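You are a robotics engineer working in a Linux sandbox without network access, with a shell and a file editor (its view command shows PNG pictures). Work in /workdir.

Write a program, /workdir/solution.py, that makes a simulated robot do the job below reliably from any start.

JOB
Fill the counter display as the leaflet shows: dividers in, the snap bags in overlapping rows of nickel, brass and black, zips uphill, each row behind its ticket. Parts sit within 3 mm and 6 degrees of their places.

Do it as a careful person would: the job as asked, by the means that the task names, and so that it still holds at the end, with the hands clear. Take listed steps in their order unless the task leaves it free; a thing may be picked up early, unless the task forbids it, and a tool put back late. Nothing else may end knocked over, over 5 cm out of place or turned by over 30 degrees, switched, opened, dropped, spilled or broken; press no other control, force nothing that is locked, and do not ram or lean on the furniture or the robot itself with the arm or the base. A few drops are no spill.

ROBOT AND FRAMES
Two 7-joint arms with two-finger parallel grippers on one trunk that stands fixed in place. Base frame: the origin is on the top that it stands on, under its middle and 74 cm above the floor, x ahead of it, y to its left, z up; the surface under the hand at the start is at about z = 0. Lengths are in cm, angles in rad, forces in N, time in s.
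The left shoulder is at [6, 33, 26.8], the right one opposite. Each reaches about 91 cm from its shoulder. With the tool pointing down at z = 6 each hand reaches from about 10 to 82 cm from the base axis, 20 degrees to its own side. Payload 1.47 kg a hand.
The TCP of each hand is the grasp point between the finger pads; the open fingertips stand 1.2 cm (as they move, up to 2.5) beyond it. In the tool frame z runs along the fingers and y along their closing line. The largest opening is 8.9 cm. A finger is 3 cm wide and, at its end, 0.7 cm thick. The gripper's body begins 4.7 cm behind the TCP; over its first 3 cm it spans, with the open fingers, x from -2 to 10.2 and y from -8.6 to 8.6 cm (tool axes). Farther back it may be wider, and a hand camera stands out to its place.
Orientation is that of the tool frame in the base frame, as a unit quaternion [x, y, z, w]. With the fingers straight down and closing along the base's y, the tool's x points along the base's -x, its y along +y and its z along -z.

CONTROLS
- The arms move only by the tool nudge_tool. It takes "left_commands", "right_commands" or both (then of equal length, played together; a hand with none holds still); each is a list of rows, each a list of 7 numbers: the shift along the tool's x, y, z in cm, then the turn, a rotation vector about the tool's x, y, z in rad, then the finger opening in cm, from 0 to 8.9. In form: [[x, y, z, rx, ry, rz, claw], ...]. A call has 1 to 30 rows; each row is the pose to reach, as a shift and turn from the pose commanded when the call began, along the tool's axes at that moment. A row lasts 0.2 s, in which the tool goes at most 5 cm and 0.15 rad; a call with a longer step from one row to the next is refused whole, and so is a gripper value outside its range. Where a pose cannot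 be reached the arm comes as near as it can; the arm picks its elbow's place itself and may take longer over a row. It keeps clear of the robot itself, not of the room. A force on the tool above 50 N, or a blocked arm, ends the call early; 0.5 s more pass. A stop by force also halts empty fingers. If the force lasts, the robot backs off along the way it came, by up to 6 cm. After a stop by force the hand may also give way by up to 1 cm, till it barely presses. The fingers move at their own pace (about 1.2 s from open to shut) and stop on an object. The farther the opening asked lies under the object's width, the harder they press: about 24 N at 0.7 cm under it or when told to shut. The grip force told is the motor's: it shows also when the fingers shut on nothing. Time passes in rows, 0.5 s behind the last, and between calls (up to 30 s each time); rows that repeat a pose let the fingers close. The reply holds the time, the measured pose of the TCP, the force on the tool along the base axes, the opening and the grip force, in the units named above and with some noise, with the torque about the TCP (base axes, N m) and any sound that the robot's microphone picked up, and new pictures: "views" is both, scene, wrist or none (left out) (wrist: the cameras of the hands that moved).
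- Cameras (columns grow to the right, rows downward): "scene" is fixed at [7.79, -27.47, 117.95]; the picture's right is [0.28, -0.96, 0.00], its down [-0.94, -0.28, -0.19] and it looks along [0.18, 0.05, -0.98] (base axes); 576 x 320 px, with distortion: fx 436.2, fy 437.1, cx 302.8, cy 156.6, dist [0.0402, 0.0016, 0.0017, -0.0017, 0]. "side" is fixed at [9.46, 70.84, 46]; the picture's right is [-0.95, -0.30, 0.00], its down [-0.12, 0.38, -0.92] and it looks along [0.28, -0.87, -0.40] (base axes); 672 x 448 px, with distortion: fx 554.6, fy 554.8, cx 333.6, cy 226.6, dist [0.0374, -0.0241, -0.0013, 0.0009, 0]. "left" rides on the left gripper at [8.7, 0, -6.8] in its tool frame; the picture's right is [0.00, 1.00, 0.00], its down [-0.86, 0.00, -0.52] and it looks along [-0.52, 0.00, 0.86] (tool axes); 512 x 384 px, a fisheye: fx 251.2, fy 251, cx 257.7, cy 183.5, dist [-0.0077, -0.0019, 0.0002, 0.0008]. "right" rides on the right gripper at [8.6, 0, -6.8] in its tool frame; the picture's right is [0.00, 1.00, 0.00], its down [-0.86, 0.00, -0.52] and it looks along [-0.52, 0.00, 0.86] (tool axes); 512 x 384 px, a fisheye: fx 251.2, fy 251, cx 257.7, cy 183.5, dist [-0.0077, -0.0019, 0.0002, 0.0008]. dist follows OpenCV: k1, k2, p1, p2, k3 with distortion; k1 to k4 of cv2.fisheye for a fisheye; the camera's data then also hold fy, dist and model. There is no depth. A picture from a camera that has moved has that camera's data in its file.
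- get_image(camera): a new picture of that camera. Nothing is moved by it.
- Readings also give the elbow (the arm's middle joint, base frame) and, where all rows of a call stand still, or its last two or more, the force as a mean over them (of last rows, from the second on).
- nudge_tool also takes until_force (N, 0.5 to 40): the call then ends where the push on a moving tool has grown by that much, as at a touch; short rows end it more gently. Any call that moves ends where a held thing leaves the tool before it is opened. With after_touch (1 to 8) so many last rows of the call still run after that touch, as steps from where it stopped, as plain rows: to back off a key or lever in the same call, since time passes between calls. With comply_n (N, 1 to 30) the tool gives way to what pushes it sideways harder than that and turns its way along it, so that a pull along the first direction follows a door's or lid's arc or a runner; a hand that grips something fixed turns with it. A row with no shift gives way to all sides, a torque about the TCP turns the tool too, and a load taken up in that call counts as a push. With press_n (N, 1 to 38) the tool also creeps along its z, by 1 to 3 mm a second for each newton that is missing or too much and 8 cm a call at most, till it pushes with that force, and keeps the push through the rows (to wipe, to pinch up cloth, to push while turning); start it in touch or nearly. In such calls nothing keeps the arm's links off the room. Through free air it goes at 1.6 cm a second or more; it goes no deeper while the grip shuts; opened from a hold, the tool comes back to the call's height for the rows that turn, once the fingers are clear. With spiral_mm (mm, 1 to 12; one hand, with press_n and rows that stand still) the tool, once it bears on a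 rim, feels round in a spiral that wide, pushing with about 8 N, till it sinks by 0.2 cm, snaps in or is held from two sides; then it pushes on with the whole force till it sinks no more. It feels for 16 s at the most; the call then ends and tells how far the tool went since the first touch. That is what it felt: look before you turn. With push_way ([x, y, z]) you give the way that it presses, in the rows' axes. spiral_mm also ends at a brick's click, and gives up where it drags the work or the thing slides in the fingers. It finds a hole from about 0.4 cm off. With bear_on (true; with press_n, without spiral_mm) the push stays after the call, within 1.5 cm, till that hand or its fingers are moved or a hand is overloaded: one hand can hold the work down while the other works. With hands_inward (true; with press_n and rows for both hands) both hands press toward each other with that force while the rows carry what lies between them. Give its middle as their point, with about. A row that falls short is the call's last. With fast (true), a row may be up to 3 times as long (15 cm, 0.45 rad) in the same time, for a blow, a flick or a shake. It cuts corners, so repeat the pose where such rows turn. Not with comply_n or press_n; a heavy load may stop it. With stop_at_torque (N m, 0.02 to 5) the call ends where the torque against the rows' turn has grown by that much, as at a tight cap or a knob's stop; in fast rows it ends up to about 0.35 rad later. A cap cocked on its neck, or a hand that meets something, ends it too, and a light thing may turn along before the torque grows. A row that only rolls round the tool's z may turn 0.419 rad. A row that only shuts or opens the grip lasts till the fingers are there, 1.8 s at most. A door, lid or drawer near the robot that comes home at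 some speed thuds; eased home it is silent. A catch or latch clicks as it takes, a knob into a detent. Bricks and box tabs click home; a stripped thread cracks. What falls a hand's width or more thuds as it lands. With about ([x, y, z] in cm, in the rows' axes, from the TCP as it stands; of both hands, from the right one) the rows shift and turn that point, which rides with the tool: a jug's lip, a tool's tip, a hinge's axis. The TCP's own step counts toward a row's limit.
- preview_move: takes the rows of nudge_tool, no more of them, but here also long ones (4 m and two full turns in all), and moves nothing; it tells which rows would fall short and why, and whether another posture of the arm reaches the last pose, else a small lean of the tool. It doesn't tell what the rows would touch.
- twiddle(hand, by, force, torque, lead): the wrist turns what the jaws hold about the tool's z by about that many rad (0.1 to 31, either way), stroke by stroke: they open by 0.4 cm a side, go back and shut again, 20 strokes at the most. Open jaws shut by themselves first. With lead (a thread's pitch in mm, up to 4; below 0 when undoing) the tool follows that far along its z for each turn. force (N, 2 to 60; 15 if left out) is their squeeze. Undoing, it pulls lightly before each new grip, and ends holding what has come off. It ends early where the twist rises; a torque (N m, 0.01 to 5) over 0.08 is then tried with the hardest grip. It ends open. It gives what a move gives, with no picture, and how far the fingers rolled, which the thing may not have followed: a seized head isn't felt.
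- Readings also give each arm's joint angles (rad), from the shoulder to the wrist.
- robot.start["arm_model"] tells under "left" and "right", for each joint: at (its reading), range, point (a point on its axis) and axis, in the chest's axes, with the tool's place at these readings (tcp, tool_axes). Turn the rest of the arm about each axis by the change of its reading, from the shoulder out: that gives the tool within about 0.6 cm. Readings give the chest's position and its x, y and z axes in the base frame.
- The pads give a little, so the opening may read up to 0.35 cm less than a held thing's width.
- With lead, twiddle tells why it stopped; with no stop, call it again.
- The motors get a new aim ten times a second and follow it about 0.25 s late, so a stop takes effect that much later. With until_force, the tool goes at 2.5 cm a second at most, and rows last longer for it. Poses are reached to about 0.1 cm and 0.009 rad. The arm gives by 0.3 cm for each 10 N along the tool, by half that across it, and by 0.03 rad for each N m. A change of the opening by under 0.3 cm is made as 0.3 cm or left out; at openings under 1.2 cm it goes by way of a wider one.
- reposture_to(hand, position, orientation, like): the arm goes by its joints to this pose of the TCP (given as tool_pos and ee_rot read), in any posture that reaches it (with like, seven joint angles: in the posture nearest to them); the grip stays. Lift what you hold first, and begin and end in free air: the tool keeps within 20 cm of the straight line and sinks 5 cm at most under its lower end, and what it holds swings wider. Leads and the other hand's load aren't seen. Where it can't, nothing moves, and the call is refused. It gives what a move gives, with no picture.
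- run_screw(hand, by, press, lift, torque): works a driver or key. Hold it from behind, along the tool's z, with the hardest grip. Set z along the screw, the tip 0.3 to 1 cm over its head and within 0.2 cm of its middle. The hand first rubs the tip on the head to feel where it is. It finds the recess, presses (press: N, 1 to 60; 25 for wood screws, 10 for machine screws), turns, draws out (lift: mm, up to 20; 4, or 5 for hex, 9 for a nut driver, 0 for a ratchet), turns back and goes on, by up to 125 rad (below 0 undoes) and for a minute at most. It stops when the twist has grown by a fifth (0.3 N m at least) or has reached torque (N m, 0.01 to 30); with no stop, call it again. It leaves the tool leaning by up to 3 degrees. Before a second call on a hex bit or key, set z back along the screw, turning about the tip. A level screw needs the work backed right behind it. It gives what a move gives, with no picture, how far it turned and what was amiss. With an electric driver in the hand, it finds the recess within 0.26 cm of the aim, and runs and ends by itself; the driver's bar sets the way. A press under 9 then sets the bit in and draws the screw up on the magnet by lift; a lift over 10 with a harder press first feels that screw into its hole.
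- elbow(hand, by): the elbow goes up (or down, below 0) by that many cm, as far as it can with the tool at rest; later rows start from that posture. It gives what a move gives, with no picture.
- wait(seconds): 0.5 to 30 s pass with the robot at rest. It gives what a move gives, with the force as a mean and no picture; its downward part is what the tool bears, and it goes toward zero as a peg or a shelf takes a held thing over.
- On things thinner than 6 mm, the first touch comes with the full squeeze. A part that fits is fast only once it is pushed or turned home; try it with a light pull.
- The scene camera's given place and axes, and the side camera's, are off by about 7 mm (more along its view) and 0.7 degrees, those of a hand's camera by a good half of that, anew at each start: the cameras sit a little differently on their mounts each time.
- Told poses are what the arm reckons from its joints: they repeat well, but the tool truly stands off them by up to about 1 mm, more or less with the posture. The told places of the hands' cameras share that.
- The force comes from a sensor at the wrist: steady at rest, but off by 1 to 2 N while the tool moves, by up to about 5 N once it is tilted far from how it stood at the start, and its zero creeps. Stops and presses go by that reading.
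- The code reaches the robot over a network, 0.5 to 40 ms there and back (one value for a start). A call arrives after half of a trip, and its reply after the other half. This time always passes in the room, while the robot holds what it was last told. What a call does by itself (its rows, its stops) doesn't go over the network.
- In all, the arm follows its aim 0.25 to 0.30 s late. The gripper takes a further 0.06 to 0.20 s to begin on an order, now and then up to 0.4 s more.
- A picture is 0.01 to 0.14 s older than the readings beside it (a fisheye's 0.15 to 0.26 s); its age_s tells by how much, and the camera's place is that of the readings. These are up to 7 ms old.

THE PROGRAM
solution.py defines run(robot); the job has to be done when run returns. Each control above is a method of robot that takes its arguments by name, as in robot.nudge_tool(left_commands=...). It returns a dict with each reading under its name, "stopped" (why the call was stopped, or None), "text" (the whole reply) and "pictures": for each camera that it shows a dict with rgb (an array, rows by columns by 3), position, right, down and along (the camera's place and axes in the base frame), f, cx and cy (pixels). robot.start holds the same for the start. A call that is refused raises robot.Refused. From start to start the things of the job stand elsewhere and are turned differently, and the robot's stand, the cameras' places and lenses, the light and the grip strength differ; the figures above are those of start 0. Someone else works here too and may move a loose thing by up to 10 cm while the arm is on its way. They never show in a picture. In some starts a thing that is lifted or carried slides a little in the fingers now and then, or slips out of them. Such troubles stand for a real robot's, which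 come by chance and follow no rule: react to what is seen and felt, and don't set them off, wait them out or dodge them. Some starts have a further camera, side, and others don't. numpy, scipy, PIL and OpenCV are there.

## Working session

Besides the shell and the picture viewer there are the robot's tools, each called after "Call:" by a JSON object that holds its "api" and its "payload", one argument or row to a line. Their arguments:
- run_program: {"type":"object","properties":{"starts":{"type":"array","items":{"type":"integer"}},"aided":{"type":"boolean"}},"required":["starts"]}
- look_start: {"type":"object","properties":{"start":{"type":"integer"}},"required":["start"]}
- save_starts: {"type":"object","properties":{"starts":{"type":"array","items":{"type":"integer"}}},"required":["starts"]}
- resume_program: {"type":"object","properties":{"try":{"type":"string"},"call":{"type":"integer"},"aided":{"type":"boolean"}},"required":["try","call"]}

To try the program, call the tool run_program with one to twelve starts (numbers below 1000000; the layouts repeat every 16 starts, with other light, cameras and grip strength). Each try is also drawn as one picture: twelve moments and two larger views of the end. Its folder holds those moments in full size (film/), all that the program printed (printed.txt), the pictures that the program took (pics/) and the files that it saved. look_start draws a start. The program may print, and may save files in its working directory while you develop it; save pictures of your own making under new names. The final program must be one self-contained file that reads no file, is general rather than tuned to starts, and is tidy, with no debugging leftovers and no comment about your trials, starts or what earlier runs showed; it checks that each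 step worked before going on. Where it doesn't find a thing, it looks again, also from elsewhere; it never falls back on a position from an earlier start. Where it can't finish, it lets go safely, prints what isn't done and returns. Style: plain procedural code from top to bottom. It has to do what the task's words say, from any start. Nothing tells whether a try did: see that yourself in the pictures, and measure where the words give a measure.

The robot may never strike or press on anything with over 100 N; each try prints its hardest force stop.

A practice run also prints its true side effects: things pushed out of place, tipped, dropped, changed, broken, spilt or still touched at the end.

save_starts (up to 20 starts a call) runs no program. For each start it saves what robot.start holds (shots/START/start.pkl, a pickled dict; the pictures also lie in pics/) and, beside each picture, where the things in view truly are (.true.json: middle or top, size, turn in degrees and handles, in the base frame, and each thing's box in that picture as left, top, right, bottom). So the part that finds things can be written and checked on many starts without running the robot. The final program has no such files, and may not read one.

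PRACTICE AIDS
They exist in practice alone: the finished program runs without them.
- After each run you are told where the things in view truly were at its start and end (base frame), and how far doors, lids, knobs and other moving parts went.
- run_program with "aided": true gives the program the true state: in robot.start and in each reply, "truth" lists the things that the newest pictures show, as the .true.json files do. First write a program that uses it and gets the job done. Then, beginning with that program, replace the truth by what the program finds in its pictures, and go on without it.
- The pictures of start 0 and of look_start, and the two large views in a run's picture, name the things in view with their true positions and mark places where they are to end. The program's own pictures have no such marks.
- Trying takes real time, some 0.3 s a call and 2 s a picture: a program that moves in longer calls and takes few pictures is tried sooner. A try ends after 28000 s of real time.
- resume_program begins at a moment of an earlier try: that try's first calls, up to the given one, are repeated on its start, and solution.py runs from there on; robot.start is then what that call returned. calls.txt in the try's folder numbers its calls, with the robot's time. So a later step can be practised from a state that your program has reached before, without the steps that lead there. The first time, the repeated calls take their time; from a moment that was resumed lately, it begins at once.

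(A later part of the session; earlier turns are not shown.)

View /workdir/v/a.png

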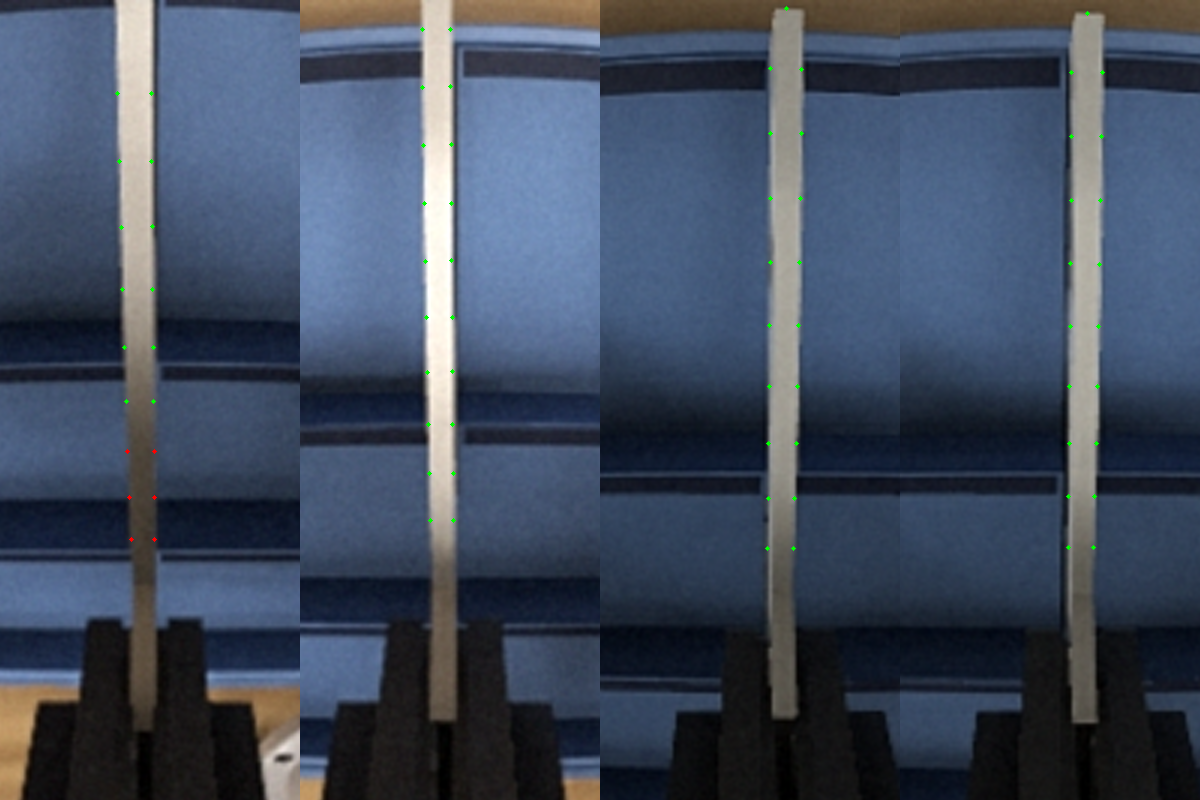

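```bash
cd /workdir; ls; wc -l dev/p*.py; cat dev/build.sh
```

```text
dev
dev_bak1
dev_bak2
dev_bak3
dev_bak4
pics
runs
shots
solution.py
start0
v
  124 dev/p1_geom.py
  283 dev/p2_arm.py
   97 dev/p3_cam.py
  365 dev/p4_see.py
  500 dev/p5_job.py
 1369 total
#!/bin/bash
cd /workdir/dev
if [ "$1" = final ]; then cat p1_geom.py p2_arm.py p3_cam.py p4_see.py p5_job.py | grep -v '#dbg$' > ../solution.py
else cat p1_geom.py p2_arm.py p3_cam.py p4_see.py p5_job.py dbg.py $2 > ../solution.py; fi
python3 -c "import ast;src=open('/workdir/solution.py').read();exec(compile(src,'s','exec'),{})" && wc -l ../solution.py
```

```bash
cd /workdir/dev; cat p1_geom.py p2_arm.py p3_cam.py
```

```text
"""Fill the counter display: dividers, three tiers of snap bags from the back, then the tickets.

Lengths are in cm and angles in rad. A pose is a pair (position, rotation matrix).
The display's frame has x to the right, y uphill and z up, seen from its ticket side.
"""
import cv2
import numpy as np
from scipy import ndimage
from scipy.optimize import least_squares
from scipy.spatial import ConvexHull
from scipy.spatial.transform import Rotation

HANDS = ('left', 'right')
FINISHES = ('nickel', 'brass', 'black')
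X, Y, Z = np.eye(3)
TABLE = np.zeros(3), np.eye(3)

# The display.
LANE_X = {'nickel': -8.26, 'brass': 0.0, 'black': 8.26}
SLOT_X = 4.136
SLOPE = np.arctan(0.409)
RAMP_Y = (-9.36, -3.53, 2.30, 11.05)
STRIP_Y = (-4.02, 1.83, 10.40)
FLOOR_Z, WALL_Z = 0.4, 2.8
POCKET_Y, POCKET_Z = -10.61, 1.56


# ---------------------------------------------------------------- geometry

def turn(axis, angle):
    x, y, z = axis
    k, angle = np.array([[0, -z, y], [z, 0, -x], [-y, x, 0]]), np.asarray(angle)[..., None, None]
    return np.eye(3) + np.sin(angle) * k + (1 - np.cos(angle)) * k @ k


def rotvec(rot):
    return Rotation.from_matrix(rot).as_rotvec()


def rotmat(vector):
    angle = np.linalg.norm(vector)
    return turn(vector / angle, angle) if angle > 1e-12 else np.eye(3)


def wrap(angle, period=2 * np.pi):
    return (angle + period / 2) % period - period / 2


def flat_pose(x, y, yaw, z=0.0):
    return np.array([x, y, z], float), turn(Z, yaw)


def yaw_of(rot):
    return np.arctan2(rot[1, 0], rot[0, 0])


def apply(pose, points):
    return np.asarray(points, float) @ pose[1].T + pose[0]


def chain(first, second):
    return apply(first, second[0]), first[1] @ second[1]


def invert(pose):
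    return -pose[0] @ pose[1], pose[1].T


def shifted(pose, shift):
    return pose[0] + shift, pose[1]


def turned(pose, angle):
    return pose[0], pose[1] @ turn(Z, angle)


def apart(a, b):
    return np.hypot(a[0] - b[0], a[1] - b[1])


def tool_down(heading, pitch=0.0):
    """Fingers down, the camera looking toward heading; pitch swings the fingers that way too."""
    return turn(Z, heading) @ turn(Y, -pitch) @ np.diag([-1.0, 1.0, -1.0])


def corners(xs, ys, zs):
    return np.array([[x, y, z] for x in xs for y in ys for z in zs], float)


def solid(points):
    """The planes of the convex hull of the points."""
    return np.unique(ConvexHull(points).equations.round(6), axis=0)


def placed(pose, planes):
    normals = planes[:, :3] @ pose[1].T
    return np.c_[normals, planes[:, 3] - normals @ pose[0]]


def distances(points, solids):
    """How far a cloud of points, or each of several clouds, keeps from each solid."""
    return [(points @ s[:, :3].T + s[:, 3]).max(-1).min(-1) for s in solids]


def clearance(points, solids):
    return min(distances(np.atleast_2d(points), solids), default=99.0)


def hidden(eye, points, solids):
    """Which points have one of the solids between them and the eye."""
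    way = eye - points
    reach = np.linalg.norm(way, axis=-1)
    way = way / reach[..., None]
    out = np.zeros(points.shape[:-1], bool)
    for s in solids:
        rate = way @ s[:, :3].T
        rate = np.where(np.abs(rate) < 1e-9, 1e-9, rate)
        t = -(points @ s[:, :3].T + s[:, 3]) / rate
        enter = np.maximum(np.where(rate < 0, t, -1e9).max(-1), 0)
        leave = np.minimum(np.where(rate > 0, t, 1e9).min(-1), reach)
        out |= leave > enter + 0.06
    return out


# ---------------------------------------------------------------- arms

CARRY_FLOOR = 7.5
HIGH = 33.0
WALL_X = 71.0
RING = turn(Z, np.arange(16) * np.pi / 8) @ X
# Posture families: the joint that is held, its value, a seed for the wrist's bend, and a cost.
FAMILIES = ((2, 0.0, 1.2, 0.0), (4, 2.5, -0.7, 0.5), (4, -2.5, -0.7, 0.5), (2, 0.7, 1.2, 0.7), (2, -0.7, 1.2, 0.7),
            (4, 2.0, -0.9, 1.0), (4, -2.0, -0.9, 1.0), (4, 2.85, -0.5, 0.6), (4, -2.85, -0.5, 0.6))


class Setback(Exception):
    """A step didn't work out."""


def read_arm(start, hand):
    model = start['arm_model'][hand]
    chest = np.array(start['chest position'], float), np.array(start['chest axes'], float).T
    axes = np.array(model['axis']) @ chest[1].T
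    tool = apply(chest, model['tcp']), Rotation.from_matrix(chest[1] @ np.array(model['tool_axes']).T).as_matrix()
    points = apply(chest, model['point'])
    base = points[0] * [1, 1, 0]
    return {'zero': np.array(model['at']), 'range': np.array(model['range']), 'points': points, 'tool': tool,
            'axes': axes / np.linalg.norm(axes, axis=1)[:, None], 'base': base,
            'parked': solid(base + np.r_[9 * RING + 22 * Z, 10 * RING + 65 * Z])}


def forward(arm, joints):
    """The tool's pose, and a point and the axis of each joint, for one posture or a row of postures."""
    rot, shift = np.eye(3), np.zeros(3)
    points, axes = np.zeros((2, *joints.shape, 3))
    for i in range(7):
        points[..., i, :], axes[..., i, :] = rot @ arm['points'][i] + shift, rot @ arm['axes'][i]
        rot = rot @ turn(arm['axes'][i], joints[..., i] - arm['zero'][i])
        shift = points[..., i, :] - rot @ arm['points'][i]
    return (rot @ arm['tool'][0] + shift, rot @ arm['tool'][1]), points, axes


def inverse(arm, pose, seed, held_joint):
    """Joints that reach the pose from the seed with one joint held, or None."""
    joints = np.array(seed, float)
    free = [i for i in range(7) if i != held_joint]
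    for _ in range(30):
        (p, rot), points, axes = forward(arm, joints)
        miss = np.r_[(pose[0] - p) / 30, rotvec(pose[1] @ rot.T)]
        if np.abs(miss).max() < 3e-4:
            joints[[0, 2, 4, 6]] = wrap(joints[[0, 2, 4, 6]])
            return joints
        jac = np.r_[np.cross(axes, p - points).T / 30, axes.T][:, free]
        step = np.linalg.solve(jac.T @ jac + 1e-4 * np.eye(6), jac.T @ miss)
        joints[free] += step * min(1, 0.4 / np.abs(step).max())
    return None


def family_seed(arm, pose, family):
    joint, value, bend, _ = family
    wrist = pose[0] - 22 * pose[1][:, 2] - arm['base']
    seed = np.array([0, -0.6 + np.hypot(*wrist[:2]) / 45, 0, 3.4 - np.hypot(*wrist[:2]) / 32, 0, bend, 0])
    seed[joint] = value
    now = forward(arm, seed)[0][0] - arm['base']
    seed[0] = wrap(np.arctan2(wrist[1], wrist[0]) - np.arctan2(now[1], now[0])) * np.sign(arm['axes'][0][2])
    rest = forward(arm, seed)[0][1].T @ pose[1]
    seed[6] = np.arctan2(rest[1, 0] - rest[0, 1], rest[0, 0] + rest[1, 1])
    seed[6] *= np.sign(arm['axes'][6] @ arm['tool'][1][:, 2])
    return seed


def strain(arm, joints):
    """How near a posture is to a joint's end or to a singular pose; inf where it is unusable."""
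    if joints is None:
        return np.inf
    margin = np.minimum(joints - arm['range'][:, 0], arm['range'][:, 1] - joints)
    if margin.min() < 0.04 or joints[3] < 0.6 or joints[1] < -1.35 or abs(joints[0]) > 2.3:
        return np.inf
    return (3 * np.exp(-margin / 0.07).sum() + 4 * np.exp(-(joints[5] / 0.27) ** 2)
            + 3 * np.exp(-(joints[3] - 0.6) / 0.15) + 2 * max(0, -joints[1] - 0.9))


def fingertip(gap):
    """How far the fingertips stand beyond the TCP at this opening."""
    return np.sqrt(5.5 ** 2 - (gap / 2 - 0.894) ** 2) - 3.0


def hand_points(gap):
    """Points on the outside of the fingers, knuckles, body, camera and wrist, in the tool's frame."""
    g, tip = gap / 2, fingertip(gap)
    rings = [(1.5, g + 0.75, tip), (1.7, g + 1.6, tip - 3.7), (1.3, g + 4.1, tip - 6.1),
             (2.2, 5.6, -4.7), (3.0, 5.8, -9), (3.2, 3.2, -15), (3.5, 3.5, -21), (4.5, 4.5, -27)]
    points = [corners((-a, 0, a), (-b, b), (z,)) for a, b, z in rings]
    camera = [corners((x,), (-1.9, 1.9), (z,)) for x, z in ((7.3, -7.5), (10.2, -5.9), (10.2, -9))]
    wrist = [corners((-4.5, 4.5), (0,), (-15, -21, -27)), corners((0,), (-4.5, 4.5), (-15, -21))]
    return np.vstack(points + camera + wrist)


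def stand_solids(st):
    """The arms' columns, with the distance that the robot keeps from them, the camera post and the back wall."""
    columns = [solid(st['arms'][h]['base'] + np.r_[7.9 * RING - Z, 7.9 * RING + 33 * Z]) for h in HANDS]
    return columns + [solid(np.r_[6 * RING - Z, 6 * RING + 6 * Z]), solid(corners((-11, 9.5), (-4, 4), (7, 13.5))),
                      solid(np.r_[3.5 * RING, 3.5 * RING + [-14, 0, 65]]),
                      solid(corners((WALL_X, WALL_X + 60), (-200, 200), (0, 200)))]


def tall_solids(st):
    return st['stand'] + st['tall']


def margins(st, hand, joints, points):
    """For each posture: the hand's height, and how far it and the elbow keep from the upper arms and tall things."""
    (place, rot), pivots, axes = forward(st['arms'][hand], joints)
    cloud = points @ rot.transpose(0, 2, 1) + place[:, None]
    upper = pivots[:, None, 1] + np.clip((cloud - pivots[:, None, 1]) @ axes[:, 2, :, None], 0, 30) * axes[:, None, 2]
    elbow = pivots[:, None, 3] + 7 * np.r_[np.eye(3), -np.eye(3)]
    return np.stack([cloud[..., 2].min(1), np.linalg.norm(cloud - upper, axis=2).min(1) - 8,
                     *distances(np.concatenate([cloud, elbow], 1), [st['arms'][other(hand)]['parked'], *tall_solids(st)])], 1)


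def postures(st, hand, poses, gap):
    """Postures that take the hand through the poses with local moves, as (cost, joints at the first)."""
    arm, points = st['arms'][hand], hand_points(gap)
    if any(clearance(apply(pose, points), tall_solids(st)) < 0 or apart(pose[0] - 24 * pose[1][:, 2], arm['base']) > 73
           for pose in poses):
        return []
    found = []
    for family in FAMILIES:
        if len(found) >= 2 and family[3] > min(f[0] for f in found):
            continue
        path = [inverse(arm, poses[0], family_seed(arm, poses[0], family), family[0])]
        for pose in poses[1:]:
            path.append(None if path[-1] is None else inverse(arm, pose, path[-1], family[0]))
        cost = max(strain(arm, joints) for joints in path)
        if cost < np.inf and np.ptp(path, axis=0).max() < 1.3:
            room = margins(st, hand, np.array(path), points)[:, 1:].min()
            if room >= 0:
                found.append((cost + family[3] + 2 * np.exp(-room / 0.7), path[0]))
    return sorted(found, key=lambda f: f[0])


def other(hand):
    return HANDS[1 - HANDS.index(hand)]


def joints_now(st, hand):
    return np.array(st['now'][hand + '_joint angles'])


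def pose_now(st, hand):
    now = st['now']
    return np.array(now[hand + '_tool_pos'], float), Rotation.from_quat(now[hand + '_ee_rot']).as_matrix()


def gap_now(st, hand):
    return st['now'][hand + '_finger_gap']


def effort(a, b):
    return 0.15 * np.abs(a - b).max(-1) + 0.06 * np.abs(a - b).sum(-1)


def settle(st, hand, reply, aim):
    """Take note of a move's outcome. Returns whether the hand got to its aim; raises Setback if it lost its load."""
    st['now'] = reply
    arrived = not reply['stopped'] and np.linalg.norm(aim[0] - pose_now(st, hand)[0]) < 0.6
    st['aim'][hand] = aim if arrived else pose_now(st, hand)
    if st['load'] and ('left the tool' in (reply['stopped'] or '') or gap_now(st, hand) < st['load']['least gap']):
        name, st['load'] = st['load']['name'], None
        raise Setback(f'the {name} slipped out of the fingers')
    return arrived


def rows_to(st, hand, pose, step):
    """The first call's rows on the straight way to the pose, and whether they get there."""
    shift, rot = chain(invert(st['aim'][hand]), pose)
    move = np.r_[shift, rotvec(rot)]
    count = int(np.ceil(max(1, np.linalg.norm(shift) / step, np.linalg.norm(move[3:]) / min(0.12, step * 0.15))))
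    return [[*map(float, move * k / count), st['gap'][hand]] for k in range(1, min(count, 30) + 1)], count <= 30


def slide(st, hand, pose, step=3.0, **guard):
    """Move the tool straight to the pose. Returns whether it got there without a stop."""
    while True:
        rows, last = rows_to(st, hand, pose, step)
        aim = chain(st['aim'][hand], (np.array(rows[-1][:3]), rotmat(np.array(rows[-1][3:6]))))
        arrived = settle(st, hand, st['robot'].nudge_tool(**{hand + '_commands': rows}, **guard), aim)
        if last or not arrived:
            return arrived


def can_slide(st, hand, pose):
    rows = rows_to(st, hand, pose, 1.5)[0]
    return 'fall short' not in st['robot'].preview_move(**{hand + '_commands': rows})['text']


def set_gap(st, hand, gap):
    """Open or shut the fingers. Returns the opening that they reach."""
    if gap != st['gap'][hand]:
        st['gap'][hand] = float(gap)
        st['now'] = st['robot'].nudge_tool(**{hand + '_commands': [[0, 0, 0, 0, 0, 0, float(gap)]]})
    return gap_now(st, hand)


def route(st, hand, goal, points):
    """Postures that lead clear of everything from where the arm is to the goal, or None."""
    start, limits = joints_now(st, hand), st['arms'][hand]['range']
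    ends = margins(st, hand, np.array([start, goal]), points).min(0)
    floor = CARRY_FLOOR if st['surveyed'] else HIGH - 5
    least = np.minimum(ends - 0.2, [floor] + [2.0] * (len(ends) - 1))

    def clear(a, b):
        return (margins(st, hand, np.linspace(a, b, 4 + int(9 * np.abs(a - b).max())), points) > least).all()

    if clear(start, goal):
        return [goal]
    stops = []
    for near, far in ((start, goal), (goal, start)):
        detours = st['dice'].normal(size=(70, 7)) * [0.3, 0.3, 0.3, 0.3, 0.3, 0.3, 0.4] - [0, 0, 0, 0.3, 0, 0, 0]
        share, size = st['dice'].uniform([[0], [0.3]], [[0.6], [1.5]], (70, 2, 1)).transpose(1, 0, 2)
        tries = np.clip(near + (far - near) * share ** 2 / 0.6 + detours * size, limits[:, 0] + 0.1, limits[:, 1] - 0.1)
        stops.append([near] + [q for q in tries if strain(st['arms'][hand], q) < 5 and clear(near, q)])
    pairs = sorted(((a, b) for a in stops[0] for b in stops[1]),
                   key=lambda p: effort(start, p[0]) + effort(*p) + effort(p[1], goal)
                   + 0.25 * ((p[0] is not start) + (p[1] is not goal)))
    for a, b in pairs[1:500]:
        if clear(a, b):
            return [q for q in (a, b) if q is not start and q is not goal] + [goal]
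    return None


def swing(st, hand, joints, pose=None, splits=3):
    """Go by the joints to a posture, in shorter pieces where the robot won't take it whole. Returns whether it did."""
    robot, here = st['robot'], joints_now(st, hand)
    pose = pose or forward(st['arms'][hand], joints)[0]
    try:
        reply = robot.reposture_to(hand=hand, position=pose[0].tolist(), like=joints.tolist(),
                                   orientation=Rotation.from_matrix(pose[1]).as_quat().tolist())
    except robot.Refused:
        if np.abs(joints - here).max() < 0.5 or not splits:
            return np.abs(joints - here).max() < 1.2 and can_slide(st, hand, pose) and slide(st, hand, pose)
        return swing(st, hand, (here + joints) / 2, None, splits - 1) and swing(st, hand, joints, pose, splits - 1)
    arrived = settle(st, hand, reply, pose)
    if reply['stopped']:
        place = st['aim'][hand][0]
        st['tall'].append(solid(np.r_[place + 6 * RING + 3 * Z, place * [1, 1, 0] + 6 * RING]))
        rise(st, hand, place[2] + 8)
    return arrived


def travel(st, hand, pose, options):
    """Take the hand through free air to the pose, in the best of the given postures. Returns whether it got there."""
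    take_over(st, hand)
    points = np.vstack([hand_points(gap_now(st, hand)), st['load']['points'] if st['load'] else np.zeros((0, 3))])
    options = sorted(options, key=lambda o: o[0] + effort(o[1], joints_now(st, hand)))
    for _, goal in (options[:3] * 2)[:4]:
        path = route(st, hand, goal, points)
        note('  route', path and len(path), goal) if not path or len(path) > 1 else 0  #dbg
        if path and all(swing(st, hand, joints, pose if joints is goal else None) for joints in path):
            return True
    return False


def rise(st, hand, height, step=3.0):
    here = st['aim'][hand]
    if here[0][2] < height - 0.2:
        slide(st, hand, shifted(here, (height - here[0][2]) * Z), step)


def park(st, hand):
    """Swing an arm out to its own side, above everything on the table."""
    base = st['arms'][hand]['base']
    side = np.sign(base[1])
    rise(st, hand, 12)
    tries = [(base + [10, 44 * side, HIGH], tool_down(side * heading)) for heading in (0, -1.5, 3, -3)]
    options = [(o[0] + effort(o[1], joints_now(st, hand)), pose, o) for pose in tries
               for o in postures(st, hand, [pose], 8.9)[:1]]
    return any(travel(st, hand, pose, [o]) for _, pose, o in sorted(options, key=lambda o: o[0]))


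def take_over(st, hand):
    """Only one arm works at a time; the other is parked."""
    if st['working'] != hand:
        st['working'] = other(hand)
        if not park(st, other(hand)):
            raise Setback(f"the {other(hand)} arm can't get out of the way")
        st['working'] = hand
# ---------------------------------------------------------------- cameras

def make_view(picture):
    axes = Rotation.from_matrix(np.stack([picture['right'], picture['down'], picture['along']], 1)).as_matrix()
    camera = np.array(picture['position'], float), axes
    return {'rgb': np.ascontiguousarray(picture['rgb']), 'told': camera, 'camera': camera, 'hand': None,
            'focal': np.array([picture['f'], picture.get('fy', picture['f'])]),
            'centre': np.array([picture['cx'], picture['cy']]), 'fisheye': picture.get('model') == 'fisheye',
            'dist': np.r_[picture.get('dist', []), np.zeros(5)]}


def remount(view, mount):
    """Apply a hand camera's mounting error (shift and turn in its own axes) to a view."""
    view['camera'] = chain(view['told'], (mount[:3], rotmat(mount[3:])))
    return view


def snap(st, hand):
    """A picture from a hand's camera, once the arm has come to rest."""
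    settle(st, hand, st['robot'].wait(seconds=0.5), st['aim'][hand])
    view, tool = make_view(st['robot'].get_image(camera=hand)['pictures'][hand]), pose_now(st, hand)
    view.update(hand=hand, gap=gap_now(st, hand), tool=tool, told=chain(tool, st['lens'][hand]))
    st['view'] = remount(view, st['mount'][hand])
    return view


def project(view, points):
    q = (points - view['camera'][0]) @ view['camera'][1]
    k = view['dist']
    if view['fisheye']:
        r = np.hypot(q[..., 0], q[..., 1]) + 1e-12
        angle = np.arctan2(r, q[..., 2])
        a2 = angle * angle
        xy = q[..., :2] * (angle * (1 + a2 * (k[0] + a2 * (k[1] + a2 * (k[2] + a2 * k[3])))) / r)[..., None]
    else:
        a, b = (np.clip(q[..., i] / np.maximum(q[..., 2], 1e-3), -1.2, 1.2) for i in (0, 1))
        r2 = a * a + b * b
        s = 1 + r2 * (k[0] + r2 * (k[1] + r2 * k[4]))
        xy = np.stack([a * s + 2 * k[2] * a * b + k[3] * (r2 + 2 * a * a),
                       b * s + k[2] * (r2 + 2 * b * b) + 2 * k[3] * a * b], -1)
    return view['centre'] + view['focal'] * xy


def sample(image, pixels, fill=0):
    pixels = np.asarray(pixels, np.float32)
    flat = pixels.reshape(-1, pixels.shape[-2], 2)
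    out = cv2.remap(image, flat[..., 0], flat[..., 1], cv2.INTER_LINEAR, borderValue=fill)
    return out.reshape(pixels.shape[:-1] + image.shape[2:])


def open_pixels(view):
    """1 where the picture shows the room, 0 outside the lens's circle and where the hand itself is."""
    if 'open' not in view:
        height, width = view['rgb'].shape[:2]
        mask = np.zeros((height, width), np.uint8)
        mask[2:-2, 2:-2] = 1
        if view['hand']:
            rows, cols = np.mgrid[:height, :width]
            mask[np.hypot(cols - width / 2, rows - height / 2) > 0.485 * width] = 0
            g, tip = view['gap'] / 2, fingertip(view['gap'])
            parts = [corners((-2, 0, 2.4), np.linspace(-6, 6, 7), (-4.4, -7))]
            for side in (-1, 1):
                parts.append(corners((-1.8, 1.9), (side * (g - 0.15), side * (g + 1.05)), (tip + 0.15, tip - 6)))
                parts.append(np.r_[corners((-1.8, 2.1), (side * (g - 0.6), side * (g + 1.8)), (tip - 3.7, tip - 7)),
                                   corners((-1.5, 1.8), (side * (g + 5),), (tip - 5.6, tip - 8))])
            for part in parts:
                outline = project(view, apply(view['tool'], part)).astype(np.float32)
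                cv2.fillConvexPoly(mask, cv2.convexHull(outline).round().astype(np.int32), 0)
        view['open'] = mask.astype(np.float32)
    return view['open']


def look_pose(st, hand, target, distance, heading, pitch):
    """The tool's pose that puts the target a little above the picture's middle, clear of the fingers."""
    rot = tool_down(heading, pitch)
    eye, axes = st['lens'][hand]
    return np.asarray(target, float) - rot @ (eye + distance * axes @ [0, -0.12, 1]), rot


def look(st, hand, target, distance, headings=None, pitch=-0.45):
    """Picture the target from the easiest of the headings. Returns the view, or None."""
    headings = np.arange(8) * np.pi / 4 if headings is None else headings
    gap, here = gap_now(st, hand), joints_now(st, hand)
    for lean in (pitch, pitch + 0.35, pitch + 0.7):
        options = []
        for heading in headings:
            pose = look_pose(st, hand, target, distance, heading, lean)
            pose[0][2] = max(pose[0][2], CARRY_FLOOR + 2.5 if st['surveyed'] else HIGH)
            found = postures(st, hand, [pose], gap)
            if found:
                options.append((min(o[0] + effort(o[1], here) for o in found), pose, found))
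        for _, pose, found in sorted(options, key=lambda o: o[0])[:3]:
            if travel(st, hand, pose, found):
                return snap(st, hand)
    return None
```

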